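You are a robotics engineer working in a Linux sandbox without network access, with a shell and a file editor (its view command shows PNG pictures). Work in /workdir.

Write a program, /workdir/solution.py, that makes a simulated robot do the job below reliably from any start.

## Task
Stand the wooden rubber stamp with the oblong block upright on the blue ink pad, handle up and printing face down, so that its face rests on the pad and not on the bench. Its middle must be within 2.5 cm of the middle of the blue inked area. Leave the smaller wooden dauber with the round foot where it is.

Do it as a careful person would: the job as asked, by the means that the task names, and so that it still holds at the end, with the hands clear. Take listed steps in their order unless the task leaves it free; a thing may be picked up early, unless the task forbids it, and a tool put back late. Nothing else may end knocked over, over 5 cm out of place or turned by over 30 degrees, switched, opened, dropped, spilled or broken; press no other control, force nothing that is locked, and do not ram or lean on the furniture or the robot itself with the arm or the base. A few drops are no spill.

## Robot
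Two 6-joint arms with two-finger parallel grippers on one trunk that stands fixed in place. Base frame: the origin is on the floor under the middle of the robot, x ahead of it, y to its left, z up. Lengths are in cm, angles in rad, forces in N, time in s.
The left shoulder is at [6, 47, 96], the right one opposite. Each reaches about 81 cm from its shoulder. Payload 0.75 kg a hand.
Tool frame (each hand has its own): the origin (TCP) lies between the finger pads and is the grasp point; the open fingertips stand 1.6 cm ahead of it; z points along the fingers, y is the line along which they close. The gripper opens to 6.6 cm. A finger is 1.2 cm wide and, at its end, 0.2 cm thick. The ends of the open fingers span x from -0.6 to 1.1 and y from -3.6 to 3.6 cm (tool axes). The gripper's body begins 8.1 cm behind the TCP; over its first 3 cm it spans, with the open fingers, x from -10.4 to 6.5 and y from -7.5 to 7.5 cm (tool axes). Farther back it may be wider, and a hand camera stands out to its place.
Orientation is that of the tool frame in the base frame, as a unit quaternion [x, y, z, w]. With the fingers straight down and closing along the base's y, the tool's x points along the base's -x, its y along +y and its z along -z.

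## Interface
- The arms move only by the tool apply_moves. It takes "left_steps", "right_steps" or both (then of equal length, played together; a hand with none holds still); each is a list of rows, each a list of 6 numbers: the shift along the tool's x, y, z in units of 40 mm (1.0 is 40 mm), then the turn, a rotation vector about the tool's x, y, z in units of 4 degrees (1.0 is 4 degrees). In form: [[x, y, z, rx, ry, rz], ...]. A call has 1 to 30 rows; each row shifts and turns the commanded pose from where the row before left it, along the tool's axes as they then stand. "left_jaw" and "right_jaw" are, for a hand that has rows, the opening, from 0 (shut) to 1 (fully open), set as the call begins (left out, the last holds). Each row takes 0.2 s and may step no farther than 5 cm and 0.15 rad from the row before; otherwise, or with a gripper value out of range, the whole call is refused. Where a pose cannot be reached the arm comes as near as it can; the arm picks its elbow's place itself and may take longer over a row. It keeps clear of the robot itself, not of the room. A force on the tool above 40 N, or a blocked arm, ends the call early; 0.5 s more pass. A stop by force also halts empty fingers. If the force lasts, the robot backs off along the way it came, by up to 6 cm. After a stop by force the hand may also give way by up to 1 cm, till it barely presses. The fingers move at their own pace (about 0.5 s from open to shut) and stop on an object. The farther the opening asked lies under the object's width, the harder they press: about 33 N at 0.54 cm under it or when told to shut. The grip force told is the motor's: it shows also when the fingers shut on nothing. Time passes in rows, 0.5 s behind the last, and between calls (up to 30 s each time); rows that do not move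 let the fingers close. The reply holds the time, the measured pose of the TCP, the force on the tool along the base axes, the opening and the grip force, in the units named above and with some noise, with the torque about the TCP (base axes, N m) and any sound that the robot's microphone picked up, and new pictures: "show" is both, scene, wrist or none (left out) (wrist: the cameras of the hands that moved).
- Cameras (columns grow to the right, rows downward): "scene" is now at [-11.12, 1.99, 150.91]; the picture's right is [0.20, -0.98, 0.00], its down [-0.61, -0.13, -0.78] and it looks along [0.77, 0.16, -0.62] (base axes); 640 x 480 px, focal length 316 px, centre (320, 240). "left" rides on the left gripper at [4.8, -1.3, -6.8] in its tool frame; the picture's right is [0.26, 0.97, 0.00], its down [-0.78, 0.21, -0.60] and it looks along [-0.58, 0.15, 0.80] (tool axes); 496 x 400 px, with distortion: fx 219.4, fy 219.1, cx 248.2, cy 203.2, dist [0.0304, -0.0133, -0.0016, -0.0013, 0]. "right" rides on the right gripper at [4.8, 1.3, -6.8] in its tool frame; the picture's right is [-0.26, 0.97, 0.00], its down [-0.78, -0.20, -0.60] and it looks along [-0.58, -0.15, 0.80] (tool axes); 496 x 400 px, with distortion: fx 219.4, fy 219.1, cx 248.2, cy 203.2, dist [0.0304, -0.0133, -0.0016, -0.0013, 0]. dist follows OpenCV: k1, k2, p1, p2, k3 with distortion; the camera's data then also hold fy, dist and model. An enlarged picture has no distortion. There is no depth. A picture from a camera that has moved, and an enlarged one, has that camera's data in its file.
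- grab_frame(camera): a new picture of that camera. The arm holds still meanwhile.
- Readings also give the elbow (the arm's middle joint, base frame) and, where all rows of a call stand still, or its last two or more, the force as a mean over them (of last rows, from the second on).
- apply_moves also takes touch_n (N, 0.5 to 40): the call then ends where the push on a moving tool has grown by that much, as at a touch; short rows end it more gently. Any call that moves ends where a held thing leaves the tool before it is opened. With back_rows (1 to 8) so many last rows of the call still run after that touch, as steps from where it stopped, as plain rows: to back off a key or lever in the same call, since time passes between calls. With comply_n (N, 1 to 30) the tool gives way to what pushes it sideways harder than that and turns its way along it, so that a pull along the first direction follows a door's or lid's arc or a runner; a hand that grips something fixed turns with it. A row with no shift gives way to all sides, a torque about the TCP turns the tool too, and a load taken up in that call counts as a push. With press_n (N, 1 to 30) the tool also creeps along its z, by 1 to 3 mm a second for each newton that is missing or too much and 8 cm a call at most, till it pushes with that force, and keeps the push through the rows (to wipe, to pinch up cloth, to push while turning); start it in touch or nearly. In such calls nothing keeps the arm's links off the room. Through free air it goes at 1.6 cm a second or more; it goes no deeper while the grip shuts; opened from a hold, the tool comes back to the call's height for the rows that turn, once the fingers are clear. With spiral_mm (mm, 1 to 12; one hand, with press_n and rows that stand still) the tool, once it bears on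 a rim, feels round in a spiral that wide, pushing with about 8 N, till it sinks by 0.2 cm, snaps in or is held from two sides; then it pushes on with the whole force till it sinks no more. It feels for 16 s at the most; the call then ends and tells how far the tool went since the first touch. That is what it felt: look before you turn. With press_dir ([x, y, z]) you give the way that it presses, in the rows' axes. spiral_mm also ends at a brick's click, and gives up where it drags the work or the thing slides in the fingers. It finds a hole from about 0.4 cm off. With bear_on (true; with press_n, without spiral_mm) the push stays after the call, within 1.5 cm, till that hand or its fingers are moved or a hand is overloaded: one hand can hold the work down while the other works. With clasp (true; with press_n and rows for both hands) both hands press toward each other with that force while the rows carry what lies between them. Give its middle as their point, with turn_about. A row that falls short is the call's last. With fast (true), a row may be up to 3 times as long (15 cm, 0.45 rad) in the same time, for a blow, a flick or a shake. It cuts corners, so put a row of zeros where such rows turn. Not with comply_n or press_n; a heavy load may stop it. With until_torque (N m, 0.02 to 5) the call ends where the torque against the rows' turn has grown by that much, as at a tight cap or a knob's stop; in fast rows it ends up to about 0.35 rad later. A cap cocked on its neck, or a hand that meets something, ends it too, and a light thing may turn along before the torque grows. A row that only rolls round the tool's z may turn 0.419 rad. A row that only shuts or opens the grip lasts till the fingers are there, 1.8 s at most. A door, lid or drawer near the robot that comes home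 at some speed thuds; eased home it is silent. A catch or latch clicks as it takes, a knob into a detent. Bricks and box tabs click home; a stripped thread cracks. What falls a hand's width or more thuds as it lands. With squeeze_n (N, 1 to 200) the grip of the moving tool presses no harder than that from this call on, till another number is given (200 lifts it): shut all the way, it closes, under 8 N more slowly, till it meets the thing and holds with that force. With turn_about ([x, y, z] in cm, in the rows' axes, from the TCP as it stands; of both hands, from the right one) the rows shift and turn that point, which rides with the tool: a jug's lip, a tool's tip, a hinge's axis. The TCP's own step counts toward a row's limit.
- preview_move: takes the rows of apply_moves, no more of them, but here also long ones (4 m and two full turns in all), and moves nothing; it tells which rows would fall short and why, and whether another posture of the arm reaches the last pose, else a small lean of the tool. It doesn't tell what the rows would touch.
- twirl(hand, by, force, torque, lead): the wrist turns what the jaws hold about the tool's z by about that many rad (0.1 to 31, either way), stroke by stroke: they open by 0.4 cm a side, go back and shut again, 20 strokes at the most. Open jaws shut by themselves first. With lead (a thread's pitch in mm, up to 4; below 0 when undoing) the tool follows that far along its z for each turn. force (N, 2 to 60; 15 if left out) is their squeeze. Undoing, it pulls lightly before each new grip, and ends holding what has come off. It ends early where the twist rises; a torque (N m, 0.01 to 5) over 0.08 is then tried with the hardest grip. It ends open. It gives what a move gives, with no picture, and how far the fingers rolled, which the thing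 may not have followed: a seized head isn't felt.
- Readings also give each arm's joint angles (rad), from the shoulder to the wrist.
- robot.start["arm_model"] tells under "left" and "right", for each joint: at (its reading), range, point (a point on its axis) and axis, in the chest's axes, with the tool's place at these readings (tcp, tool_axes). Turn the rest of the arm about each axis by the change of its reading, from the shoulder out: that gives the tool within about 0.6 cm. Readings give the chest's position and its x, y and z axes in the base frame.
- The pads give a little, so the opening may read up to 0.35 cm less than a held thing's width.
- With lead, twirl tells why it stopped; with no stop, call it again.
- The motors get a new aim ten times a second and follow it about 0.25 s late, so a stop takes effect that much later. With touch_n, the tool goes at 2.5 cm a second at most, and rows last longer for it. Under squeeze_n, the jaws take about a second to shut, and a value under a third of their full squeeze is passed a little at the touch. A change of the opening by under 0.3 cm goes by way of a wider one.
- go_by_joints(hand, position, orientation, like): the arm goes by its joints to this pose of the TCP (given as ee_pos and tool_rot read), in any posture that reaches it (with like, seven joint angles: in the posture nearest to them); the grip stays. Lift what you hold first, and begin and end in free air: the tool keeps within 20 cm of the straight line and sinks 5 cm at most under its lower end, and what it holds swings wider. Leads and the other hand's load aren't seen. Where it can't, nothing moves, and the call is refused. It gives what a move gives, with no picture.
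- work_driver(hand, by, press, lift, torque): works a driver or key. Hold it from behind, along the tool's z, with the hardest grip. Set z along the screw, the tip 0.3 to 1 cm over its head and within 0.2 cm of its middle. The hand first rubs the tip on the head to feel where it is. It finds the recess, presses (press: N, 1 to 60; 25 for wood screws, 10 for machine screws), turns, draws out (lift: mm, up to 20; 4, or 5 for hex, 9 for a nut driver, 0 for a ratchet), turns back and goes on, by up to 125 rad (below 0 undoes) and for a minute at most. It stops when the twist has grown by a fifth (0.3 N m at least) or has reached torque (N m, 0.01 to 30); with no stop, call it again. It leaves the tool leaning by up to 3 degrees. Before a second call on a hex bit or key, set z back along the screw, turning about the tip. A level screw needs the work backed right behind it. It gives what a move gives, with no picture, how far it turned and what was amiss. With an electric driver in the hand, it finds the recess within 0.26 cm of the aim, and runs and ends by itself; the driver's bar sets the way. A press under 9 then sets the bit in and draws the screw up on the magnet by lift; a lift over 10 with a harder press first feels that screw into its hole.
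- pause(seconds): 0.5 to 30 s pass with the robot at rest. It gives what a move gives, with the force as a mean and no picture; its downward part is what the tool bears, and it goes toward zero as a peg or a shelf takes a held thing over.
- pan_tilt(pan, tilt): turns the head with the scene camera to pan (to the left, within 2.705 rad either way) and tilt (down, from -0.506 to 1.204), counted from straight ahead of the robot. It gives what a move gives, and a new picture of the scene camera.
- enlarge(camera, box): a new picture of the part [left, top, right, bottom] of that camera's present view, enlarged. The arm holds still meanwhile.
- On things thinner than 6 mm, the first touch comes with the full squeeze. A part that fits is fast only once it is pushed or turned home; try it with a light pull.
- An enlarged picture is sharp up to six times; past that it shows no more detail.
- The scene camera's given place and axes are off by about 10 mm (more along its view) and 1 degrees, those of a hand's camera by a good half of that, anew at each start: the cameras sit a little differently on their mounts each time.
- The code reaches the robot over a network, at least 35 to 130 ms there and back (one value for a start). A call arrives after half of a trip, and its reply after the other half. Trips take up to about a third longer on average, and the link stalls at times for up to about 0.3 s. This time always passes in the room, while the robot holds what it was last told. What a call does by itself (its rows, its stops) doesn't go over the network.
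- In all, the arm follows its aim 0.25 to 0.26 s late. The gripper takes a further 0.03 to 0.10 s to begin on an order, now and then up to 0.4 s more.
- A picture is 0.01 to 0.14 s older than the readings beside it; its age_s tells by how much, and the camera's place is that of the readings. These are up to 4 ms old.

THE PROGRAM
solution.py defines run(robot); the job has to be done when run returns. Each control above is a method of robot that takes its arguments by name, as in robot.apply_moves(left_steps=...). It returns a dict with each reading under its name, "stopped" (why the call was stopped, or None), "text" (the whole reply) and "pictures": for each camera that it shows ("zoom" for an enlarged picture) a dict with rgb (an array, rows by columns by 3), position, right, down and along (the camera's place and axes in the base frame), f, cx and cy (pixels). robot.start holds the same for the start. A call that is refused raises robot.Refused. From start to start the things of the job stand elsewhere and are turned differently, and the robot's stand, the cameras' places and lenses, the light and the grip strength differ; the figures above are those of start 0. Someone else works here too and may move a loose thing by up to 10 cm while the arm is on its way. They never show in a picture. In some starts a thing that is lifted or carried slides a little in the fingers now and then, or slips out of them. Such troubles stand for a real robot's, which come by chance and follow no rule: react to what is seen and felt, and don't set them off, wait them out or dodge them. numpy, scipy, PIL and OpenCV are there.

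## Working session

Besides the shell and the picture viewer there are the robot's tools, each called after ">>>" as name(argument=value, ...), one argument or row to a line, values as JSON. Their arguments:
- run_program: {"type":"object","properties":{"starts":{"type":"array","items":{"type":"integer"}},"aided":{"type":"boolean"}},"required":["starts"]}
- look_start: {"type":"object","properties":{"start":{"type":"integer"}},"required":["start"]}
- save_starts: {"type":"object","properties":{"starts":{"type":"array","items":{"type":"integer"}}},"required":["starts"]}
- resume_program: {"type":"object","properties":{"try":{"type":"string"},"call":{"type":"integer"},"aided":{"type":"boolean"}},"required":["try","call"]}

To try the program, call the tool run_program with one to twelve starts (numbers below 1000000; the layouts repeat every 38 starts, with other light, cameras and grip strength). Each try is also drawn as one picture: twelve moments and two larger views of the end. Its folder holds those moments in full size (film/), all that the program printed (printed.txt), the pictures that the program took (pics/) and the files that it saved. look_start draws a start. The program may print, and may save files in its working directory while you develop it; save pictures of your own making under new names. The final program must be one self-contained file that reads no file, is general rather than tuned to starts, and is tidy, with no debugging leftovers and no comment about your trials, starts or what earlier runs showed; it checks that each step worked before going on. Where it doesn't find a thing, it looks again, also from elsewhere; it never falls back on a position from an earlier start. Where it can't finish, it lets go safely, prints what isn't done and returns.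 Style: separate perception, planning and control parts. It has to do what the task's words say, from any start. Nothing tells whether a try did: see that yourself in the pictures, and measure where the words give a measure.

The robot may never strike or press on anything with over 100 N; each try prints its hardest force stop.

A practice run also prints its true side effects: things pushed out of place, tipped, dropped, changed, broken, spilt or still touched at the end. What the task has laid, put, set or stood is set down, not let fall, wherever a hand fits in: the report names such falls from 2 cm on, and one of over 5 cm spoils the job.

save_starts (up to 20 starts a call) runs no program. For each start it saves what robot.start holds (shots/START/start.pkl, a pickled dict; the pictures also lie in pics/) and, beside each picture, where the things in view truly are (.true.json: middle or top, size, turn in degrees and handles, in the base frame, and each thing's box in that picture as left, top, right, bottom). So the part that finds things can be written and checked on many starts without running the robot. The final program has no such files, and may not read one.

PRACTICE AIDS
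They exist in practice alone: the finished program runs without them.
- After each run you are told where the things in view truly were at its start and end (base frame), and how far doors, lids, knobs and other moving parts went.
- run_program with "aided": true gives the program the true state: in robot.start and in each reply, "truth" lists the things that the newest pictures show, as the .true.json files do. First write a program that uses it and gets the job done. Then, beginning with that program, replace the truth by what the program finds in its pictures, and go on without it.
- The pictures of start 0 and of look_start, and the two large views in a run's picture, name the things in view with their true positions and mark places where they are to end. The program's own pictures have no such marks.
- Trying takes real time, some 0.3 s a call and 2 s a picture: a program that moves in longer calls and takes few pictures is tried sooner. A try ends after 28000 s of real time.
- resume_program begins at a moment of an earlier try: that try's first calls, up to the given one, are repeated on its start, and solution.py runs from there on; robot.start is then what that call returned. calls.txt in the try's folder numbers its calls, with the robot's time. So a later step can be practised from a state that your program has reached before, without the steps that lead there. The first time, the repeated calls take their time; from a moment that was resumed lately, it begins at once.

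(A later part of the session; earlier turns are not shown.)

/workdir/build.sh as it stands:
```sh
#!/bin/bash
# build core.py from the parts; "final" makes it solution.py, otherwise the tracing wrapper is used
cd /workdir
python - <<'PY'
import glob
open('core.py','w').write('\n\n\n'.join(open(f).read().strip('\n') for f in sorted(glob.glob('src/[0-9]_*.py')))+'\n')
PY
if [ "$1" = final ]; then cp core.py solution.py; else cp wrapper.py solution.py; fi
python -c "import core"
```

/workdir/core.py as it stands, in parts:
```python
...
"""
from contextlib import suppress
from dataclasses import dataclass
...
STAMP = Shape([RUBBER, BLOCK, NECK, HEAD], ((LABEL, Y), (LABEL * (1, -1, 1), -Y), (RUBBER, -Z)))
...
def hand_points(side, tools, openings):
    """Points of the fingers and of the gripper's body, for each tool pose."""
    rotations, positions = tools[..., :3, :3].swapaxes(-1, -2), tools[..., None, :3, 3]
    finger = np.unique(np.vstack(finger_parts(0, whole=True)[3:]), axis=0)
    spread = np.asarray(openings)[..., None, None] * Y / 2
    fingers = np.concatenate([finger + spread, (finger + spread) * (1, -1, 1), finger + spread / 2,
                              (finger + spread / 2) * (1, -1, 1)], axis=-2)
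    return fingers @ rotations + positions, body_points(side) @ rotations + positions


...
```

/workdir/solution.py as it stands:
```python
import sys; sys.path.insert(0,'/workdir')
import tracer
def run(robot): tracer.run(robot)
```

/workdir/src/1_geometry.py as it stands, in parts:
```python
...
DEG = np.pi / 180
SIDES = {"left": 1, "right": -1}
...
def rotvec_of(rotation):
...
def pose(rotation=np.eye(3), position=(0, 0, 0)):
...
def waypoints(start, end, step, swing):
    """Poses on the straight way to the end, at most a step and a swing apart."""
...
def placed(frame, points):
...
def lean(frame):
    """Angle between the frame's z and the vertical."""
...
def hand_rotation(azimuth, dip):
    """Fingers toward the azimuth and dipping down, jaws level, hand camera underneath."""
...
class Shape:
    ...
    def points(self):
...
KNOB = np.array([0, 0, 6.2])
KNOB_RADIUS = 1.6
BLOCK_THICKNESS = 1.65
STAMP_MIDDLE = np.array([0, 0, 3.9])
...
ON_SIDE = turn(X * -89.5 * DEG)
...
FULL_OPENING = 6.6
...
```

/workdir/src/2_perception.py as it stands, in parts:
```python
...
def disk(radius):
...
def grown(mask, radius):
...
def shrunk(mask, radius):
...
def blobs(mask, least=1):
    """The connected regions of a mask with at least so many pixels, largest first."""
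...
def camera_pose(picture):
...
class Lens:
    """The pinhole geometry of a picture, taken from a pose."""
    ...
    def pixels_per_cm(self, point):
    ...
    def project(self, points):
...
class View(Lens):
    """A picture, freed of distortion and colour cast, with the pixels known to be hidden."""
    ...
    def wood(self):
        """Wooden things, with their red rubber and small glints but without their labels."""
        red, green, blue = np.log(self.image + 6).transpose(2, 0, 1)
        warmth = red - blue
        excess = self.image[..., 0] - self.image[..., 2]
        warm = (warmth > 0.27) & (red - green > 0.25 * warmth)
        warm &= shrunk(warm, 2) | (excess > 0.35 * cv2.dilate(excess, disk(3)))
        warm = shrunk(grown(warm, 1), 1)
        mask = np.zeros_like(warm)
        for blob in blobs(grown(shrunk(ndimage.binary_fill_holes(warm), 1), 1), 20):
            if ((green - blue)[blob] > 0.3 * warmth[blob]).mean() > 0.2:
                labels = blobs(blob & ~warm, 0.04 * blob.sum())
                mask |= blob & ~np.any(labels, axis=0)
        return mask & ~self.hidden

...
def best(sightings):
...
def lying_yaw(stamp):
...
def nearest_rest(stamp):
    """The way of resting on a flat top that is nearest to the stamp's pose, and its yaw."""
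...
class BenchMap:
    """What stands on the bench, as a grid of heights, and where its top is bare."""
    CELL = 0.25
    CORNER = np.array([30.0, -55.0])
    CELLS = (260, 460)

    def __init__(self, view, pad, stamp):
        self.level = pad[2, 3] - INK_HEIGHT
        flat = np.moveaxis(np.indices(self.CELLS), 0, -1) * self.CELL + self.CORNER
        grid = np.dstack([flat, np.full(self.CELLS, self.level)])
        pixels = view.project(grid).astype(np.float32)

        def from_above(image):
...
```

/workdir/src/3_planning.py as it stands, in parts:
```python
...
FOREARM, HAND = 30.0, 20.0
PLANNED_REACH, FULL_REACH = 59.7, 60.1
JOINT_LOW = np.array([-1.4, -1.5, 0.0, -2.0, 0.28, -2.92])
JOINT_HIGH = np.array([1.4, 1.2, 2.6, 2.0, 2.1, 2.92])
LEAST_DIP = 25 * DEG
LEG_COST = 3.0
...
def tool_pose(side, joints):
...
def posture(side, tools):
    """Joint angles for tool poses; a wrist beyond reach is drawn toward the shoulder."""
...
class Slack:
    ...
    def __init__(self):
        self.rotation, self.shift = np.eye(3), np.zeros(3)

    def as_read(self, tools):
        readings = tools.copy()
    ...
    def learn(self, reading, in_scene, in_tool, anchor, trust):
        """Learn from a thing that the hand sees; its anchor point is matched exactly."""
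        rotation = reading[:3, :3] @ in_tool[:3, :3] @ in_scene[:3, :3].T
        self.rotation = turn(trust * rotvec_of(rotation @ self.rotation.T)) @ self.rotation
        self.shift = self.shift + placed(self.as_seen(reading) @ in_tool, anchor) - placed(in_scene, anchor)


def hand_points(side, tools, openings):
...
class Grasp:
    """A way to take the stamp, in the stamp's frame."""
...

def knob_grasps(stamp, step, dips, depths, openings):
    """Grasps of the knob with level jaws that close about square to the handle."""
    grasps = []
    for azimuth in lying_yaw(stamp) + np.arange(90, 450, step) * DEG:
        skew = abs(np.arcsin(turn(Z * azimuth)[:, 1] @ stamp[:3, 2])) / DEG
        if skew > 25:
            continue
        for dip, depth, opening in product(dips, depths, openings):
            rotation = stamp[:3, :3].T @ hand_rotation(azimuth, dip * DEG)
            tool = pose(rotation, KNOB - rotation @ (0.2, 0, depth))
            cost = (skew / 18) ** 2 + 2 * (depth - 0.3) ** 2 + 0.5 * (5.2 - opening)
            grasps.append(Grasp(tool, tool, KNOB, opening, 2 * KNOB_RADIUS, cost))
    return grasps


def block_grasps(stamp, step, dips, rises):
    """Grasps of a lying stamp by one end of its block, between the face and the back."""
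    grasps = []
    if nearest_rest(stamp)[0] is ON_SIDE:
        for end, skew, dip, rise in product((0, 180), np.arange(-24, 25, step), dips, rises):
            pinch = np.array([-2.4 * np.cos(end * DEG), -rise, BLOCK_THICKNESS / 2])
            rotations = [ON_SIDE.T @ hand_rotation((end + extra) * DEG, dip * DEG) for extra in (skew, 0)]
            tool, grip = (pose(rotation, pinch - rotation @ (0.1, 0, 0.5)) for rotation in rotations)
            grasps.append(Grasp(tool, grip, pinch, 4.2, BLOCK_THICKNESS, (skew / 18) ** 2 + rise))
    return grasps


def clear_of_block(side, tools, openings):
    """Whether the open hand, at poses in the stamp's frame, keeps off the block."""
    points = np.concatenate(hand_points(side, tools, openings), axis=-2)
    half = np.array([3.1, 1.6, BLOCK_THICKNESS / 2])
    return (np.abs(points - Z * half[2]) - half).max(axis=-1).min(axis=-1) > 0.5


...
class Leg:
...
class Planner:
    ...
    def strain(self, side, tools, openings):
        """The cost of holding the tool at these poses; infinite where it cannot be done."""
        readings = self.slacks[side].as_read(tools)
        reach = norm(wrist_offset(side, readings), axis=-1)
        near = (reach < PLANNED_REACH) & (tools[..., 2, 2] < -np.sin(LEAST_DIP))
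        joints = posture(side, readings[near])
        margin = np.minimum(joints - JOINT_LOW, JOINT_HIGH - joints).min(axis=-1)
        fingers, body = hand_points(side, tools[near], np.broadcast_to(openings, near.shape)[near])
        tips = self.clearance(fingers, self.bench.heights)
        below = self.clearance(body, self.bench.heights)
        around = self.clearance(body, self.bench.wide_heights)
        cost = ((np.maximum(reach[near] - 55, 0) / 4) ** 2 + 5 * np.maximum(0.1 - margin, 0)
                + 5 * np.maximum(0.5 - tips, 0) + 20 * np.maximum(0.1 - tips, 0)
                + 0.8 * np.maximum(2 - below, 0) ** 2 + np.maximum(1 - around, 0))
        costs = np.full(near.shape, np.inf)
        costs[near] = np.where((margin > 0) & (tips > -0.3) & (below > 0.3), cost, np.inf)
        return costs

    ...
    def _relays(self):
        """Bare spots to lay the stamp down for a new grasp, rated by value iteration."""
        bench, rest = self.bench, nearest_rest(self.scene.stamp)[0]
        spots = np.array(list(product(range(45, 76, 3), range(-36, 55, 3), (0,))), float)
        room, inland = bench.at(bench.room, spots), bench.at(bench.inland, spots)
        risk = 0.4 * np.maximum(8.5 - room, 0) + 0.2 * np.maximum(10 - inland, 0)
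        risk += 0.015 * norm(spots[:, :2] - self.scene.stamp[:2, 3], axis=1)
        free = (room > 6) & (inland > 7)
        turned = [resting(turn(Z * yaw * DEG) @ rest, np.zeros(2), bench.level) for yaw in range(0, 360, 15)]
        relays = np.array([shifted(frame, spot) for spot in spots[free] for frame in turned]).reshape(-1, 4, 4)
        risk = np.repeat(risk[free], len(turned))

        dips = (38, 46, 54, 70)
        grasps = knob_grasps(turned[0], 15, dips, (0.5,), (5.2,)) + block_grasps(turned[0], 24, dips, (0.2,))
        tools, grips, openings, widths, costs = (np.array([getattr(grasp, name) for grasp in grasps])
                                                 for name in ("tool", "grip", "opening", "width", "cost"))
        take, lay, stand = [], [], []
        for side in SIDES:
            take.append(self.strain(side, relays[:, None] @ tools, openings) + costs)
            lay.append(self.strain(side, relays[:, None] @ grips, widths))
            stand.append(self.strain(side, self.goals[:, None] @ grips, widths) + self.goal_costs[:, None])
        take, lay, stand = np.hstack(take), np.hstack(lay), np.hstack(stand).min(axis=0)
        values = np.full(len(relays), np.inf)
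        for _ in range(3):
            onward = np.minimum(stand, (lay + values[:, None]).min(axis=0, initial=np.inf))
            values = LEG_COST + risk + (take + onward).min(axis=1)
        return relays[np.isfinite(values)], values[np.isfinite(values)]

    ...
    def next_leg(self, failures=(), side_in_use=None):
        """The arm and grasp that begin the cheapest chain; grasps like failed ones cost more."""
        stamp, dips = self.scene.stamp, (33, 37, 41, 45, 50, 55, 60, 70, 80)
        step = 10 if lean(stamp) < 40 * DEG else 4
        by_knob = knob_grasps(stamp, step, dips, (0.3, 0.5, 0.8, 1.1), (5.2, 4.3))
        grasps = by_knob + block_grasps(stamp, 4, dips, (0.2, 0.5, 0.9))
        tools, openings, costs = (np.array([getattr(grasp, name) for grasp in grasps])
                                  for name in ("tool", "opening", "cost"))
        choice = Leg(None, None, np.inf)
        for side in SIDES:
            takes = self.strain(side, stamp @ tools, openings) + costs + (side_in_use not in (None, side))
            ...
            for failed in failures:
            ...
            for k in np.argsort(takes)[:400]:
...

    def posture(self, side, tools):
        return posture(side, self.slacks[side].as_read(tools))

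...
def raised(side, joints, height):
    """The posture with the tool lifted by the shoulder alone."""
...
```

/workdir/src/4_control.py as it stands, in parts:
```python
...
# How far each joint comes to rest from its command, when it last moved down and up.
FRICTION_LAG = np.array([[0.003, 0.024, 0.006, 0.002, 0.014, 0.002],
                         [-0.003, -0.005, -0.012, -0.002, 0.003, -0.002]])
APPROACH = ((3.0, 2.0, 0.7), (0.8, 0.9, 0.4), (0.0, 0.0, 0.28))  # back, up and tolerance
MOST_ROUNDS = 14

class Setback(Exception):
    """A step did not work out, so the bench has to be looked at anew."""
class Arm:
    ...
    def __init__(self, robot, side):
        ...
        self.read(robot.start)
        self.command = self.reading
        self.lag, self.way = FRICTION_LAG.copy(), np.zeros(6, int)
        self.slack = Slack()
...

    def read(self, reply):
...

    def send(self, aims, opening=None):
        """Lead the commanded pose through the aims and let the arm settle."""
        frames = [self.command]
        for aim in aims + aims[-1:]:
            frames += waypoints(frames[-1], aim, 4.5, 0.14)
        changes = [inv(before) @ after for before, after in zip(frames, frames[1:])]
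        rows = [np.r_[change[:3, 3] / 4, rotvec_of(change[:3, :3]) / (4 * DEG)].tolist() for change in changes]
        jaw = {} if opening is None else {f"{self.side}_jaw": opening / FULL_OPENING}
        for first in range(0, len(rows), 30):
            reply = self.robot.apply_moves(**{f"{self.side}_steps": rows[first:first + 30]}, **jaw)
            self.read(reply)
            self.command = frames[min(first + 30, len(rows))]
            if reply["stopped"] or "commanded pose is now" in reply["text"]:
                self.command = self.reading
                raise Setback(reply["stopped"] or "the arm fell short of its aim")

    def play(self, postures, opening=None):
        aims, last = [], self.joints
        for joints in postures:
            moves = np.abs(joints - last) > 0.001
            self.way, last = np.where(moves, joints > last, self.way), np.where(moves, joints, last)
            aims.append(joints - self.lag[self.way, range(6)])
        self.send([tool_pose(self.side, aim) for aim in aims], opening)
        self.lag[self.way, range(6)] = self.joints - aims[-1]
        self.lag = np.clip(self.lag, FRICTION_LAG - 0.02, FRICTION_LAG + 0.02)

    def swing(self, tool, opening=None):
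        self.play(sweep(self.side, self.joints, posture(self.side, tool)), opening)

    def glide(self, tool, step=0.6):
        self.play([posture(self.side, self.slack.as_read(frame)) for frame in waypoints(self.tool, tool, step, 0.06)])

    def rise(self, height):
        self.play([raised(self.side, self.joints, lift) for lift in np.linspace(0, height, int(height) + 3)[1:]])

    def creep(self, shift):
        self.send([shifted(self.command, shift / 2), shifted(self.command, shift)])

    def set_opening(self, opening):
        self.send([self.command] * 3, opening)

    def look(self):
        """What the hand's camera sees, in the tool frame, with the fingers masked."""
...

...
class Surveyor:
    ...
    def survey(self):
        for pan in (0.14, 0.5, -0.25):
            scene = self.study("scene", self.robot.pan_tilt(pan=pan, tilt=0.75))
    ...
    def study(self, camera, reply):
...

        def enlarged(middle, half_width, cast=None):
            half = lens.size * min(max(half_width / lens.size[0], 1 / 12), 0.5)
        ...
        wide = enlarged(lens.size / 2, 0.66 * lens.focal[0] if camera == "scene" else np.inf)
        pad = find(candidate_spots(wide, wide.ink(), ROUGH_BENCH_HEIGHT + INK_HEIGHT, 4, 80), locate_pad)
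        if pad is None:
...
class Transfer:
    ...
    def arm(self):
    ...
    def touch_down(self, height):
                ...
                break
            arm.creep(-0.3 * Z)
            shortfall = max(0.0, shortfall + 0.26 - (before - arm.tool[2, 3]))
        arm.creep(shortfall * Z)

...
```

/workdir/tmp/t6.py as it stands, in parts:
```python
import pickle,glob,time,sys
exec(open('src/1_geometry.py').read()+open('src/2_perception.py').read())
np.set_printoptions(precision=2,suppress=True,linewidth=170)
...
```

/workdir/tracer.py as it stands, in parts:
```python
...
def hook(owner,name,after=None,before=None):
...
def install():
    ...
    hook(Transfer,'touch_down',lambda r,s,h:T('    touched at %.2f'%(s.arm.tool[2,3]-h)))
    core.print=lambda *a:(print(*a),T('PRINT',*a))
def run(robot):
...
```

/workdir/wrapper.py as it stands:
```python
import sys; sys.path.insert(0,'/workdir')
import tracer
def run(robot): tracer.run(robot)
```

View /workdir/tmp/a.png

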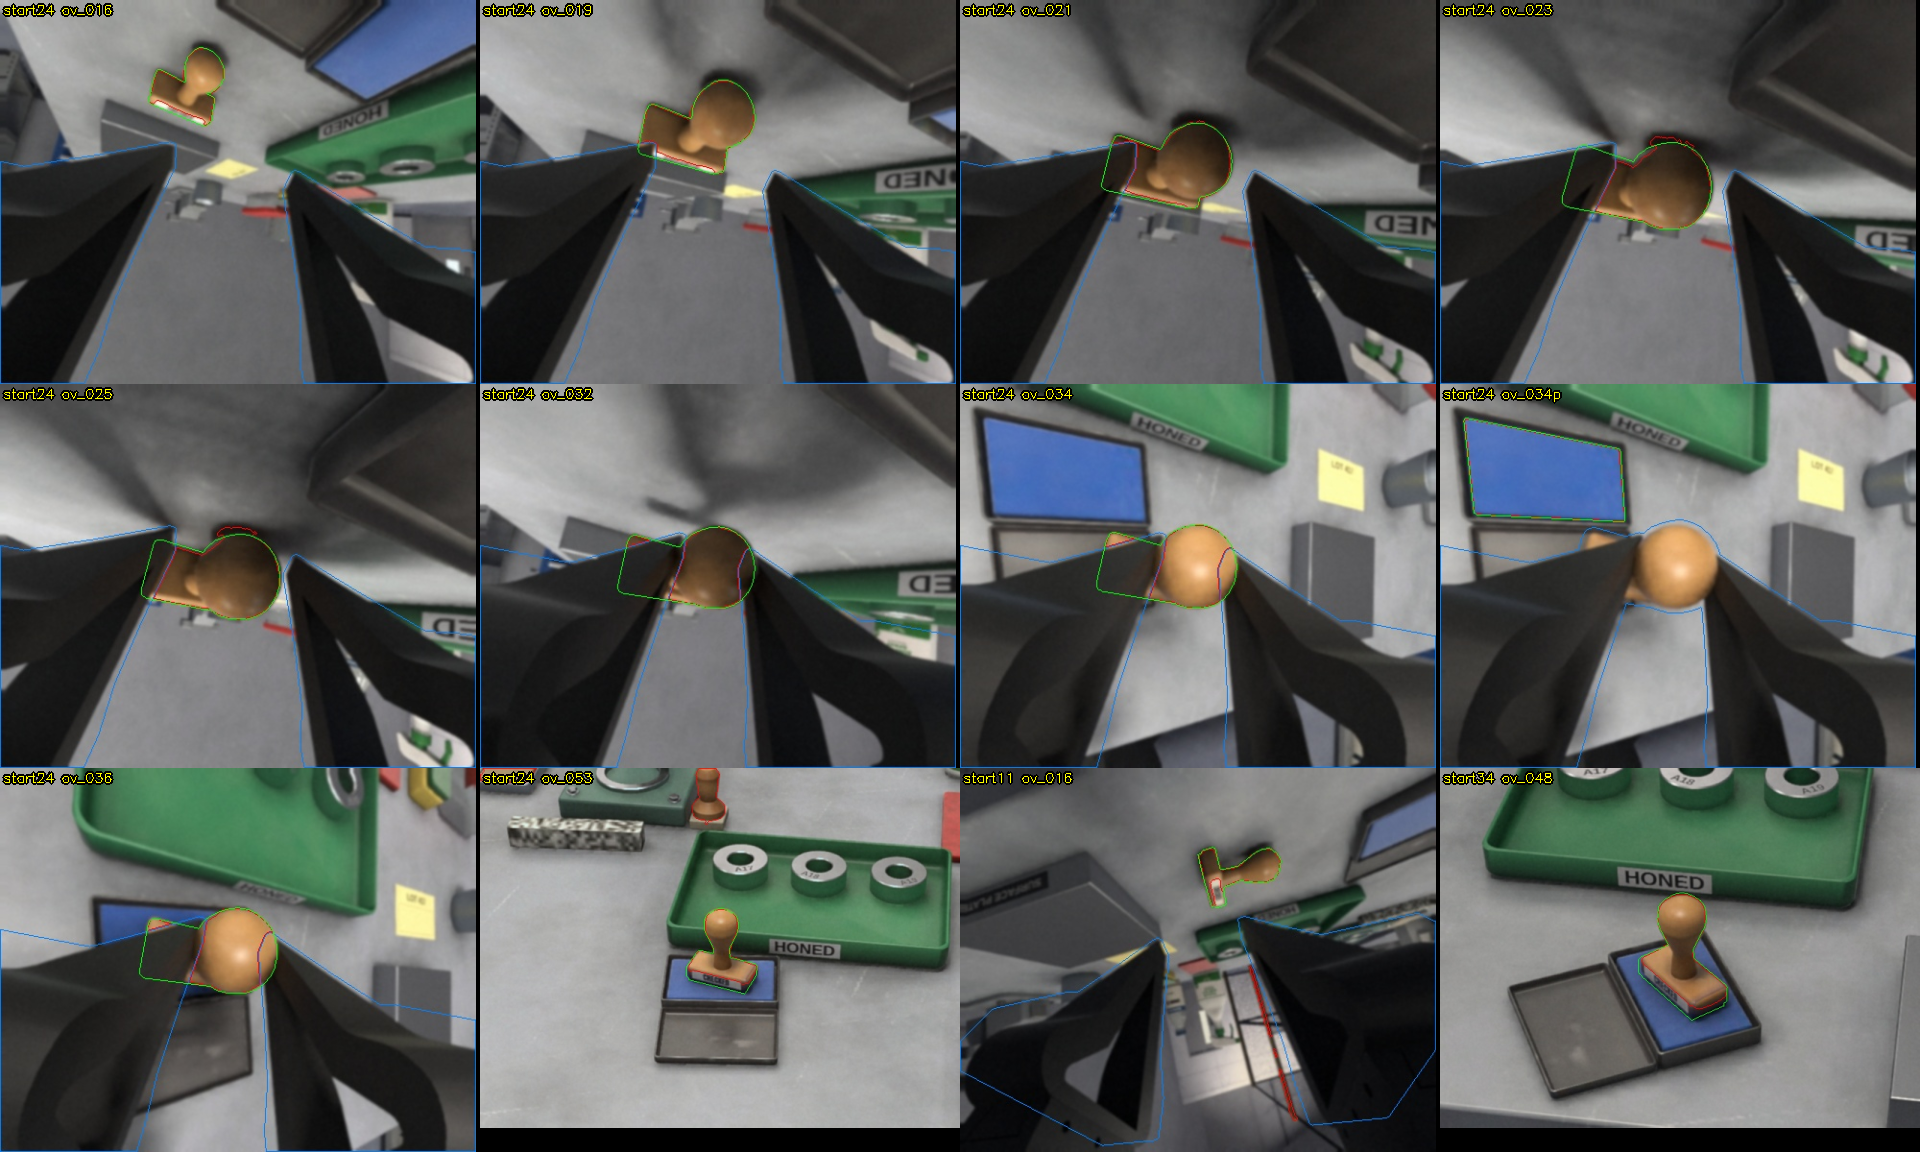

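```bash
cd /workdir && cat > tmp/ed.py <<'EOF'
def edit(path,*pairs):
    s=open('/workdir/'+path).read()
    for a,b in zip(pairs[::2],pairs[1::2]):
        if isinstance(a,tuple):
            i=s.index(a[0]);j=s.index(a[1],i) if a[1] else len(s);s=s[:i]+b+s[j:]
        else:
            assert s.count(a)==1,(s.count(a),a);s=s.replace(a,b)
    open('/workdir/'+path,'w').write(s)
G,P,PL,C='src/1_geometry.py','src/2_perception.py','src/3_planning.py','src/4_control.py'
EOF
python - <<'EOF'
exec(open('/workdir/tmp/ed.py').read())
edit(P,('        warm &= shrunk(warm, 2)','        return mask & ~self.hidden'),'''        solid = warm & (warmth > 0.55 * cv2.dilate(cv2.blur(warmth, (5, 5)), disk(7)))
        solid &= shrunk(solid, 2) | (excess > 0.35 * cv2.dilate(excess, disk(3)))
        solid = ndimage.binary_fill_holes(shrunk(grown(solid, 1), 1))
        mask = np.zeros_like(warm)
        for blob in blobs(grown(shrunk(solid, 1), 1), 20):
            if ((green - blue)[blob] > 0.3 * warmth[blob]).mean() > 0.2:
                labels = blobs(blob & ~warm, 0.04 * blob.sum())
                mask |= blob & ~np.any(labels, axis=0)
''',
'CORNER = np.array([30.0, -55.0])\n    CELLS = (260, 460)','CORNER = np.array([30.0, -62.0])\n    CELLS = (260, 500)')
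edit(PL,'PLANNED_REACH, FULL_REACH = 59.7, 60.1','FULL_REACH = 60.1',
'''        self.rotation, self.shift = np.eye(3), np.zeros(3)
''','''        self.rotation, self.shift = np.eye(3), np.zeros(3)
        self.doubt = 4.0
''',
'''placed(in_scene, anchor)
''','''placed(in_scene, anchor)
        self.doubt = 0.3
''',
('def knob_grasps','def clear_of_block'),'''def knob_grasps(stamp, step, dips, depths, openings):
    """Grasps of the knob with level jaws that close more across the handle than along it."""
    grasps = []
    for azimuth, dip in product(lying_yaw(stamp) + np.arange(90, 450, step) * DEG, dips):
        rotation = stamp[:3, :3].T @ hand_rotation(azimuth, dip * DEG)
        skew = np.arcsin(min(abs(rotation[2, 1]), 1)) / DEG
        for depth, opening in product(depths, openings) if skew < 50 else ():
            tool = pose(rotation, KNOB - rotation @ (0.2, 0, depth))
            cost = (skew / 25) ** 2 + 2 * (depth - 0.3) ** 2 + 0.5 * (5.2 - opening)
            grasps.append(Grasp(tool, tool, KNOB, opening, 2 * KNOB_RADIUS, cost))
    return grasps


def block_grasps(stamp, skews, dips, rises, depths):
    """Grasps of a lying stamp by one end of its block, between the face and the back."""
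    grasps = []
    for end, skew, dip in product((0, 180), skews, dips) if nearest_rest(stamp)[0] is ON_SIDE else ():
        rotations = [ON_SIDE.T @ hand_rotation((end + extra) * DEG, dip * DEG) for extra in (skew, 0)]
        for rise, depth in product(rises, depths):
            pinch = np.array([-2.5 * np.cos(end * DEG), -rise, BLOCK_THICKNESS / 2])
            tool, grip = (pose(rotation, pinch - rotation @ (0.1, 0, depth)) for rotation in rotations)
            cost = (skew / 22) ** 2 + rise + 2 * (depth - 0.4)
            grasps.append(Grasp(tool, grip, pinch, 4.2, BLOCK_THICKNESS, cost))
    return grasps


''',
'''    return (np.abs(points - Z * half[2]) - half).max(axis=-1).min(axis=-1) > 0.5''','''    off_block = (np.abs(points - Z * half[2]) - half).max(axis=-1)
    off_neck = norm(points - Z * np.clip(points[..., 2:], 0, KNOB[2]), axis=-1) - 0.85
    return np.minimum(off_block, off_neck).min(axis=-1)''',
'def clear_of_block(side, tools, openings):\n    """Whether the open hand, at poses in the stamp\'s frame, keeps off the block."""','def gap_to_stamp(side, tools, openings):\n    """How far the open hand, at poses in the stamp\'s frame, keeps off the block and the neck."""',
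'near = (reach < PLANNED_REACH) &','near = (reach < FULL_REACH + self.slacks[side].doubt) &',
'''        cost = ((np.maximum(reach[near] - 55, 0) / 4) ** 2 + 5 * np.maximum(0.1 - margin, 0)
                + 5 * np.maximum(0.5 - tips, 0) + 20 * np.maximum(0.1 - tips, 0)
                + 0.8 * np.maximum(2 - below, 0) ** 2 + np.maximum(1 - around, 0))
''','''        cost = (np.interp(reach[near], (55, 58, 59.6, 60.1, 64), (0, 0.5, 1.4, 3, 15))
                + np.interp(margin, (0, 0.1), (0.5, 0)) + np.interp(tips, (-0.3, 0.1, 0.5), (10, 2, 0))
                + np.interp(below, (0.3, 1, 2), (3, 0.8, 0)) + np.interp(around, (-2, 1), (3, 0)))
''',
'range(-36, 55, 3)','range(-54, 55, 3)',
'block_grasps(turned[0], 24, dips, (0.2,))','block_grasps(turned[0], (-20, 0, 20), dips, (0.2,), (0.4,))',
('        stamp, dips = self.scene.stamp, (33','    def posture(self'),'''        stamp, dips = self.scene.stamp, (26, 29, 32, 35, 38, 42, 46, 50, 55, 60, 70, 80)
        step = 10 if lean(stamp) < 40 * DEG else 5
        grasps = (knob_grasps(stamp, step, dips, (0.3, 0.5, 0.8, 1.1), (5.2, 4.3))
                  + block_grasps(stamp, range(-45, 46, step), dips, (0.2, 0.6, 1.0), (0.4, 0.9)))
        tools, openings, costs = (np.array([getattr(grasp, name) for grasp in grasps])
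                                  for name in ("tool", "opening", "cost"))
        choice = Leg(None, None, np.inf)
        for side in SIDES:
            takes = self.strain(side, stamp @ tools, openings) + costs + (side_in_use not in (None, side))
            takes += np.interp(gap_to_stamp(side, tools, openings), (0, 0.5), (2, 0), left=np.inf)
            for failed in failures:
                takes += 1.5 * (failed.side == side) * np.exp(-norm(tools - failed.grasp.tool, axis=(1, 2)) ** 2)
            order = np.argsort(takes)
            _, firsts = np.unique(tools[order, :3, :3], axis=0, return_index=True)
            for k in order[np.sort(firsts)]:
                if takes[k] >= choice.cost:
                    break
                placement = self.placement(side, grasps[k].grip, grasps[k].width)
                if placement and takes[k] + placement.cost < choice.cost:
                    choice = Leg(side, grasps[k], takes[k] + placement.cost)
        return choice if choice.grasp else None

''',
'LEAST_DIP = 25 * DEG','LEAST_DIP = 22 * DEG')
edit(C,('    def send(self','    def swing'),'''    def send(self, aims, opening=None):
        """Lead the commanded joints through the aims; False if a mild force stop cut that short."""
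        frames = [self.command]
        for aim in aims + aims[-1:]:
            frames += waypoints(frames[-1], tool_pose(self.side, aim), 4.5, 0.14)
        changes = [inv(before) @ after for before, after in zip(frames, frames[1:])]
        rows = [np.r_[change[:3, 3] / 4, rotvec_of(change[:3, :3]) / (4 * DEG)].tolist() for change in changes]
        jaw = {} if opening is None else {f"{self.side}_jaw": opening / FULL_OPENING}
        for first in range(0, len(rows), 30):
            reply = self.robot.apply_moves(**{f"{self.side}_steps": rows[first:first + 30]}, **jaw)
            self.read(reply)
            if reply["stopped"] or "commanded pose is now" in reply["text"]:
                self.command, self.aim = self.reading, self.joints
                force = re.search(r"limit at (\\d+) N", reply["stopped"] or "")
                if force and int(force[1]) <= MILD_STOP:
                    return False
                raise Setback(reply["stopped"] or "the arm fell short of its aim")
        self.command, self.aim = frames[-1], aims[-1]
        return True

    def aims_for(self, postures):
        aims, last = [], self.joints
        for joints in postures:
            moves = np.abs(joints - last) > 0.001
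            self.way, last = np.where(moves, joints > last, self.way), np.where(moves, joints, last)
            aims.append(joints - self.lag[self.way, range(6)])
        return aims

    def play(self, postures, opening=None):
        """Go through the postures. Near full stretch, friction alone trips the force stop,
        so the move goes on after a mild stop for as long as the arm gets anywhere."""
        stalls = 0
        for _ in range(25):
            before = self.joints
            if self.send(self.aims_for(postures), opening):
                self.lag[self.way, range(6)] = self.joints - self.aim
                self.lag = np.clip(self.lag, FRICTION_LAG - 0.022, FRICTION_LAG + 0.022)
                return
            stalls = stalls + 1 if norm(self.joints - before) < 0.008 else 0
            if stalls > 3:
                break
            postures = postures[np.argmin(norm(postures - self.joints, axis=1)) + 1:] or postures[-1:]
        raise Setback("something holds the arm back")

''',
('    def creep(self','    def look'),'''    def creep(self, height):
        self.send([raised(self.side, self.aim, height * share) for share in (0.5, 1)])

    def set_opening(self, opening):
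        if not any(self.send([self.aim] * 3, opening) for _ in range(3)):
            raise Setback("something holds the fingers back")

''',
'self.command = self.reading\n        self.lag','self.command, self.aim = self.reading, self.joints\n        self.lag',
'arm.creep(-0.3 * Z)','arm.creep(-0.3)','arm.creep(shortfall * Z)','arm.creep(shortfall)',
('FRICTION_LAG = ','MOST_ROUNDS'),'''FRICTION_LAG = np.array([[0.003, 0.034, 0.002, 0.002, 0.012, 0.002],
                         [-0.003, -0.002, -0.012, -0.002, 0.002, -0.002]])
MILD_STOP = 45
APPROACH = ((3.0, 2.0, 0.7), (0.8, 0.9, 0.45), (0.0, 0.0, 0.35))  # back, up and tolerance
''',
'''        for pan in (0.14, 0.5, -0.25):''','''        for pan in (0.03, 0.45, -0.35):''',
('        def enlarged(middle','        pad = find('),'''        def enlarged(middle, share):
            half = lens.size * np.clip(share, 1 / 6, 1) / 2
            middle = np.clip(middle, half, lens.size - half)
            corners = [int(round(edge)) for edge in (*(middle - half), *(middle + half))]
            return self.robot.enlarge(camera=camera, box=corners)["pictures"]["zoom"]

        def find(spots, locate):
            found = best([])
            for spot in spots:
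                close = enlarged(lens.project(spot), 28 * lens.pixels_per_cm(spot) / lens.size[0])
                found = best([found, locate(View(close, lens.frame, wide.cast), spot)])
                if found.match > 0.8:
                    break
            return found.frame if found.match > 0.7 else None

        if camera == "scene":
            halves = [enlarged(lens.size * (across, 0.5), 0.5) for across in (0.25, 0.75)]
            picture = {**halves[0], "rgb": np.hstack([half["rgb"] for half in halves])}
        wide = View(picture, lens.frame)
''')
edit('tracer.py',"    core.print=","""    def peek(s,p):
        r=s.arm.robot;pic=[x for n,k,x in r.log if n=='pan_tilt'][-1]['pictures']['scene'];u,v=Lens(pic,camera_pose(pic)).project(placed(s.arm.tool@s.held,STAMP_MIDDLE))
        z=r.enlarge(camera='scene',box=[int(u-53),int(v-40),int(u+53),int(v+40)])
        pickle.dump(dict(reply=z,tool=s.arm.tool,held=s.held,side=s.leg.side,opening=s.arm.opening,pad=s.scene.pad),open('peek_%03d.pkl'%ST['n'],'wb'))
    hook(Transfer,'set_down',before=peek)
    core.print=""")
EOF
./build.sh && python tmp/t9.py
```

```text
runs/006_start1 mid [59.43 -2.88 87.75] yaw 61 tilt 93 roll 2 [59.73 -4.05 86.04] 94 2016 1.8s
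  LEG left knob cost 3.6 (grasp 0.5) open 5.2 [57.1  -1.61 88.36] az-29 dip50 roll-0 -> PAD [59.03 -3.74 92.56] az-23 dip37 roll-180 [0.6s]
runs/006_start11 mid [63.94 -6.01 87.46] yaw -1 tilt 90 roll -0 [64.66 11.74 87.24] -72 1320 0.8s
  LEG right block cost 6.3 (grasp 0.2) open 4.2 [61.15 -9.03 87.97] az-1 dip42 roll0 -> relay [62.17 -7.03 87.98] az30 dip42 roll-0 [0.3s]
runs/006_start13 mid [67.12 -5.33 86.9 ] yaw 1 tilt 86 roll -1 [59.65 -2.73 86.41] -76 1560 1.2s
  LEG right block cost 13.3 (grasp 1.0) open 4.2 [64.42 -8.53 88.05] az3 dip30 roll4 -> relay [59.12  7.93 87.9 ] az30 dip29 roll0 [0.3s]
runs/006_start14 mid [57.04 -4.88 88.6 ] yaw 1 tilt 82 roll 11 [57.16 -2.37 87.34] -12 1488 1.4s
  LEG left knob cost 6.9 (grasp 1.1) open 5.2 [56.84 -2.22 89.64] az-69 dip46 roll0 -> PAD [56.53 -2.16 94.02] az-27 dip48 roll149 [0.6s]
runs/006_start16 mid [ 59.62 -14.91  87.96] yaw -5 tilt 86 roll -1 [53.54 -5.5  87.48] -130 2136 1.6s
  LEG right knob cost 6.3 (grasp 0.5) open 5.2 [ 59.78 -12.91  88.88] az80 dip55 roll-0 -> relay [ 60.57 -46.97  88.52] az-82 dip58 roll-3 [0.3s]
runs/006_start18 mid [70.09 -2.36 86.81] yaw -0 tilt 90 roll -0 [67.29 15.49 86.57] -148 1697 1.1s
  LEG right block cost 11.9 (grasp 0.4) open 4.2 [67.31 -5.47 87.29] az10 dip35 roll-0 -> relay [61.12 -6.69 87.29] az15 dip35 roll0 [0.3s]
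runs/006_start24 mid [64.56  4.23 88.29] yaw 1 tilt 90 roll -0 [73.49 17.72 88.07] 97 2351 1.8s
  LEG left knob cost 6.1 (grasp 2.3) open 5.2 [64.26  7.09 89.24] az-64 dip46 roll0 -> PAD [72.58 18.04 94.84] az-26 dip39 roll147 [0.4s]
runs/006_start25 mid [54.61 -9.07 86.89] yaw 56 tilt 96 roll 1 [53.72 -2.04 86.05] 165 1800 1.5s
  LEG left knob cost 3.2 (grasp 0.7) open 4.3 [52.56 -7.66 87.15] az-44 dip46 roll-0 -> PAD [53.63 -1.53 92.4 ] az-75 dip37 roll-167 [0.3s]
runs/006_start27 mid [63.03 -5.3  85.98] yaw -5 tilt 90 roll -0 [64.74  7.14 85.74] 104 2376 2.1s
  LEG left knob cost 14.8 (grasp 2.3) open 5.2 [62.96 -2.31 86.84] az-70 dip38 roll0 -> PAD [63.91  7.47 92.62] az-29 dip46 roll143 [0.4s]
runs/006_start34 mid [55.93 11.26 87.46] yaw -5 tilt 73 roll 0 [59.17 16.72 86.33] 30 1296 1.0s
  LEG left knob cost 0.3 (grasp 0.1) open 5.2 [56.15 13.69 88.63] az-95 dip42 roll0 -> PAD [58.89 16.99 92.9 ] az-45 dip65 roll180 [0.3s]
runs/006_start5 mid [58.01  5.79 86.41] yaw 0 tilt 72 roll -1 [59.61 13.14 85.13] 90 1368 1.2s
  LEG left knob cost 0.8 (grasp 0.0) open 5.2 [57.99  8.04 87.49] az-90 dip46 roll0 -> PAD [59.31 13.23 91.5 ] az-16 dip62 roll180 [0.3s]
runs/006_start7 mid [57.63 11.68 85.59] yaw -39 tilt 90 roll 0 [57.62 22.71 85.35] 129 1056 1.7s
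  LEG left knob cost 5.0 (grasp 1.5) open 5.2 [59.09 13.6  86.13] az-99 dip55 roll-0 -> PAD [57.15 22.48 91.66] az14 dip30 roll145 [0.5s]
```

```bash
cd /workdir && python - <<'EOF'
exec(open('/workdir/tmp/ed.py').read())
edit(G,'from contextlib','import re\nfrom contextlib')
edit(PL,('    spread = np.asarray(openings)','    return fingers @'),'''    finger = finger + np.asarray(openings)[..., None, None] * Y / 2
    fingers = np.concatenate([finger, finger * (1, -1, 1)], axis=-2)
''')
EOF
./build.sh && python tmp/t9.py | grep LEG
cat > brief.sh <<'EOF'
#!/bin/bash
for d in "$@"; do echo "== $d stops=$(grep -c 'stopped in' $d/trace.txt)"; grep -E 'LEG|PRINT|touched|Error|mount None|STAMP' $d/trace.txt | uniq | cut -c1-175; done
EOF
chmod +x brief.sh
```

```text
  LEG right knob cost 3.1 (grasp 1.5) open 5.2 [56.91 -1.75 88.27] az-4 dip38 roll-0 -> PAD [59.05 -4.22 92.66] az5 dip43 roll145 [0.7s]
  LEG right block cost 5.0 (grasp 0.3) open 4.2 [61.15 -9.05 87.97] az4 dip42 roll0 -> relay [62.17 -7.03 87.98] az30 dip42 roll-0 [0.3s]
  LEG right block cost 12.1 (grasp 1.0) open 4.2 [64.42 -8.53 88.05] az3 dip30 roll4 -> relay [59.12  7.93 87.9 ] az30 dip29 roll0 [0.3s]
  LEG left knob cost 4.2 (grasp 2.0) open 5.2 [56.83 -2.39 89.39] az-54 dip38 roll0 -> PAD [56.73 -2.21 93.83] az-42 dip47 roll124 [0.5s]
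  LEG right knob cost 6.3 (grasp 0.5) open 5.2 [ 59.78 -12.91  88.88] az80 dip55 roll-0 -> relay [ 60.57 -46.97  88.52] az-82 dip58 roll-3 [0.3s]
  LEG right block cost 8.1 (grasp 1.5) open 4.2 [67.34 -5.5  88.1 ] az15 dip38 roll0 -> relay [63.23 -7.13 88.1 ] az45 dip38 roll-0 [0.3s]
  LEG left knob cost 3.1 (grasp 2.0) open 5.2 [64.39  6.72 88.79] az-54 dip42 roll0 -> PAD [72.99 17.8  94.47] az-26 dip38 roll133 [0.3s]
  LEG left knob cost 1.7 (grasp 0.9) open 4.3 [52.55 -7.63 87.14] az-49 dip42 roll-0 -> PAD [53.65 -1.54 92.43] az-74 dip40 roll-160 [0.2s]
  LEG left knob cost 6.1 (grasp 3.8) open 5.2 [62.76 -2.37 86.8 ] az-55 dip35 roll-0 -> PAD [63.88  7.51 92.55] az-33 dip39 roll124 [0.2s]
  LEG left knob cost 0.1 (grasp 0.1) open 5.2 [56.15 13.69 88.63] az-95 dip42 roll0 -> PAD [58.89 16.99 92.9 ] az-45 dip65 roll180 [0.2s]
  LEG left knob cost 0.3 (grasp 0.1) open 5.2 [57.98  8.04 87.49] az-80 dip46 roll-0 -> PAD [59.31 13.22 91.5 ] az-26 dip61 roll160 [0.2s]
  LEG left knob cost 2.7 (grasp 2.0) open 5.2 [59.08 13.65 86.12] az-94 dip50 roll0 -> PAD [57.21 22.39 91.69] az23 dip32 roll137 [0.4s]
```

>>> run_program(
  starts=[11,13,16,18,27,0,1,2,3,4,7,14],
  aided=true,
)

```text
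start 11: the program ran to its end; ended at 135 s after 96 calls; force stops 0; side effects: none; picture: runs/009_start11/film.png
truly, at the start (base frame, cm): rubber stamp middle [64.6, -6.0, 86.6], turned 0.0 degrees; ink pad top [65.0, 11.6, 86.4], turned -71.0 degrees
truly, at the end (base frame, cm): rubber stamp middle [65.4, 10.9, 90.3], turned -90.0 degrees; ink pad top [65.0, 11.6, 86.4], turned -71.0 degrees; surface plate middle [65.6, -26.0, 86.5], turned -90.0 degrees
truly, parts that move: pulse button slides from 0 (shut) to 4 (open) mm: -0 at the start, -0 to -0 on the way, -0 at the end
Starting over: no place is within reach with this hold.
Done: the stamp stands on the pad, 1.0 cm from the middle of the ink.

start 13: the program ran to its end; ended at 561 s after 325 calls; force stops 0; side effects: none; picture: runs/009_start13/film.png
truly, at the start (base frame, cm): rubber stamp middle [67.0, -5.0, 86.8], turned 1.0 degrees; ink pad top [59.8, -2.4, 86.4], turned -77.0 degrees; ink pad middle [63.3, -1.6, 85.8], turned -77.0 degrees
truly, at the end (base frame, cm): rubber stamp middle [59.4, -2.7, 90.3], turned 111.0 degrees; ink pad top [59.7, -2.4, 86.4], turned -78.0 degrees
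truly, parts that move: vice jaw slides from 0 (shut) to 80 (open) mm: -0 at the start, -0 to -0 on the way, -0 at the end; vice screw bar turns from 0 (shut) to 200 (open) degrees: -0 at the start, -0 to -0 on the way, -0 at the end
Starting over: the stamp is not where it was.
Starting over: the stamp is not where it was.
Starting over: the stamp is not where it was.
Starting over: the stamp is not where it was.
Starting over: the stamp is not where it was.
Starting over: the stamp is not where it was.
Starting over: the stamp is not where it was.
Starting over: no place is within reach with this hold.
Starting over: the stamp is not where it was.
Starting over: the stamp sits oddly in the fingers.
Done: the stamp stands on the pad, 0.3 cm from the middle of the ink.

start 16: the program ran to its end; ended at 283 s after 185 calls; force stops 0; side effects: none; picture: runs/009_start16/film.png
truly, at the start (base frame, cm): rubber stamp middle [58.0, -13.2, 86.8], turned -4.0 degrees; ink pad top [52.1, -3.9, 86.4], turned -129.0 degrees; ink pad middle [54.9, -6.2, 85.8], turned -129.0 degrees; surface plate middle [58.4, -26.0, 86.5], turned -90.0 degrees
truly, at the end (base frame, cm): rubber stamp middle [51.2, -4.0, 90.3], turned -103.0 degrees; ink pad top [51.5, -3.5, 86.4], turned -127.0 degrees; surface plate middle [58.4, -26.0, 86.5], turned -90.0 degrees
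truly, parts that move: vice jaw slides from 0 (shut) to 80 (open) mm: -0 at the start, -0 to -0 on the way, -0 at the end; vice screw bar turns from 0 (shut) to 200 (open) degrees: -0 at the start, -0 to -0 on the way, -0 at the end
Starting over: the stamp is not where it was.
Starting over: the stamp is not where it was.
Starting over: the stamp is not where it was.
Starting over: the stamp slipped out of the fingers.
Done: the stamp stands on the pad, 0.5 cm from the middle of the ink.

start 18: the program ran to its end; ended at 471 s after 313 calls; force stops 24, the hardest at 40 N; side effects: none; picture: runs/009_start18/film.png
truly, at the start (base frame, cm): rubber stamp middle [69.1, -1.0, 86.6], turned 0.0 degrees; ink pad top [66.8, 16.8, 86.4], turned -148.0 degrees
truly, at the end (base frame, cm): rubber stamp middle [64.9, 17.3, 90.3], turned -138.0 degrees; ink pad top [66.8, 16.8, 86.4], turned -148.0 degrees
Starting over: the stamp is not where it was.
Starting over: the stamp is not where it was.
Starting over: the stamp is not where it was.
Starting over: the stamp is not where it was.
Starting over: the stamp is not where it was.
Starting over: the stamp is not where it was.
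Starting over: the stamp is not where it was.
Starting over: the stamp is not where it was.
Starting over: the stamp is not where it was.
Starting over: the stamp is not where it was.
Done: the stamp stands on the pad, 1.0 cm from the middle of the ink.

start 27: the program ran to its end; ended at 81 s after 53 calls; force stops 0; side effects: none; picture: runs/009_start27/film.png
truly, at the start (base frame, cm): rubber stamp middle [61.6, -4.9, 86.6], turned -4.0 degrees; ink pad top [63.2, 7.4, 86.4], turned 105.0 degrees; ink pad middle [59.7, 6.5, 85.8], turned 105.0 degrees
truly, at the end (base frame, cm): rubber stamp middle [62.8, 7.6, 90.3], turned -85.0 degrees; ink pad top [63.2, 7.4, 86.4], turned 105.0 degrees
Done: the stamp stands on the pad, 0.4 cm from the middle of the ink.

start 0: the program ran to its end; ended at 88 s after 61 calls; force stops 0; side effects: none; picture: runs/009_start0/film.png
truly, at the start (base frame, cm): rubber stamp middle [62.0, 10.8, 86.6], turned 0.0 degrees; ink pad top [56.4, 34.5, 86.4], turned -143.0 degrees; ink pad middle [58.6, 31.6, 85.8], turned -143.0 degrees
truly, at the end (base frame, cm): rubber stamp middle [56.3, 35.0, 90.3], turned -137.0 degrees; ink pad top [56.4, 34.5, 86.4], turned -143.0 degrees; ink pad middle [58.6, 31.6, 85.8], turned -143.0 degrees
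truly, parts that move: pulse button slides from 0 (shut) to 4 (open) mm: -0 at the start, -0 to -0 on the way, -0 at the end
Done: the stamp stands on the pad, 1.3 cm from the middle of the ink.

start 1: the program ran to its end; ended at 91 s after 61 calls; force stops 0; side effects: none; picture: runs/009_start1/film.png
truly, at the start (base frame, cm): rubber stamp middle [58.6, -2.4, 88.0], turned 63.0 degrees; ink pad top [59.0, -3.5, 86.4], turned 95.0 degrees; ink pad middle [55.4, -3.8, 85.8], turned 95.0 degrees; surface plate middle [63.0, -22.2, 86.5], turned -90.0 degrees
truly, at the end (base frame, cm): rubber stamp middle [58.9, -3.6, 90.3], turned -60.0 degrees; ink pad top [59.0, -3.5, 86.4], turned 95.0 degrees; surface plate middle [63.0, -22.2, 86.5], turned -90.0 degrees
Done: the stamp stands on the pad, 0.2 cm from the middle of the ink.

start 2: the program ran to its end; ended at 103 s after 63 calls; force stops 0; side effects: none; picture: runs/009_start2/film.png
truly, at the start (base frame, cm): rubber stamp middle [54.3, 11.6, 87.1], turned -8.0 degrees; ink pad top [62.4, 12.0, 86.4], turned 66.0 degrees; surface plate middle [56.4, -6.0, 86.5], turned -90.0 degrees
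truly, at the end (base frame, cm): rubber stamp middle [61.7, 12.7, 90.3], turned -128.0 degrees; ink pad top [62.3, 12.0, 86.4], turned 66.0 degrees
Starting over: the stamp is not where it was.
Done: the stamp stands on the pad, 0.9 cm from the middle of the ink.

start 3: the program ran to its end; ended at 105 s after 65 calls; force stops 1, the hardest at 40 N; side effects: none; picture: runs/009_start3/film.png
truly, at the start (base frame, cm): rubber stamp middle [61.2, 6.1, 86.6], turned 18.0 degrees; ink pad top [68.4, 17.5, 86.4], turned 174.0 degrees
truly, at the end (base frame, cm): rubber stamp middle [68.0, 18.6, 90.4], turned -108.0 degrees; ink pad top [68.3, 17.4, 86.4], turned 174.0 degrees
truly, parts that move: pulse button slides from 0 (shut) to 4 (open) mm: -0 at the start, -0 to -0 on the way, -0 at the end
Starting over: the stamp is not where it was.
Done: the stamp stands on the pad, 1.5 cm from the middle of the ink.

start 4: the program ran to its end; ended at 173 s after 116 calls; force stops 0; side effects: none; picture: runs/009_start4/film.png
truly, at the start (base frame, cm): rubber stamp middle [62.0, -7.2, 86.6], turned 0.0 degrees; ink pad top [58.3, 15.6, 86.4], turned -147.0 degrees; ink pad middle [60.3, 12.6, 85.8], turned -147.0 degrees
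truly, at the end (base frame, cm): rubber stamp middle [58.0, 15.7, 90.3], turned -141.0 degrees; ink pad top [58.3, 15.6, 86.4], turned -147.0 degrees; surface plate middle [63.0, -27.2, 86.5], turned -90.0 degrees
truly, parts that move: pulse button slides from 0 (shut) to 4 (open) mm: -0 at the start, -0 to -0 on the way, -0 at the end; demagnetizer switch turns from 0 (shut) to 60 (open) degrees: 0 at the start, 0 to 0 on the way, 0 at the end
Starting over: the stamp is not where it was.
Done: the stamp stands on the pad, 0.3 cm from the middle of the ink.

start 7: the program ran to its end; ended at 146 s after 93 calls; force stops 0; side effects: ink pad was pushed out of place; picture: runs/009_start7/film.png
truly, at the start (base frame, cm): rubber stamp middle [59.8, 10.5, 86.6], turned -39.0 degrees; ink pad top [59.9, 21.4, 86.4], turned 129.0 degrees; ink pad middle [57.1, 19.2, 85.8], turned 129.0 degrees; surface plate middle [59.4, -6.0, 86.5], turned -90.0 degrees
truly, at the end (base frame, cm): rubber stamp middle [62.0, 29.2, 90.3], turned -59.0 degrees; ink pad top [62.3, 28.6, 86.4], turned 136.0 degrees; ink pad middle [59.8, 26.0, 85.8], turned 136.0 degrees
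truly, parts that move: pulse button slides from 0 (shut) to 4 (open) mm: -0 at the start, -0 to -0 on the way, -0 at the end; demagnetizer switch turns from 0 (shut) to 60 (open) degrees: 0 at the start, 0 to 0 on the way, 0 at the end
Starting over: no place is within reach with this hold.
Done: the stamp stands on the pad, 0.6 cm from the middle of the ink.

start 14: the program ran to its end; ended at 89 s after 66 calls; force stops 1, the hardest at 40 N; side effects: none; picture: runs/009_start14/film.png
truly, at the start (base frame, cm): rubber stamp middle [56.6, -4.5, 87.6], turned -1.0 degrees; ink pad top [56.8, -2.1, 86.4], turned -12.0 degrees; surface plate middle [57.6, -26.0, 86.5], turned -90.0 degrees; ink pad middle [57.6, 1.5, 85.8], turned -12.0 degrees
truly, at the end (base frame, cm): rubber stamp middle [57.4, -1.8, 90.3], turned -108.0 degrees; ink pad top [57.0, -1.7, 86.4], turned -9.0 degrees; surface plate middle [57.6, -26.0, 86.5], turned -90.0 degrees
Done: the stamp stands on the pad, 0.4 cm from the middle of the ink.
```

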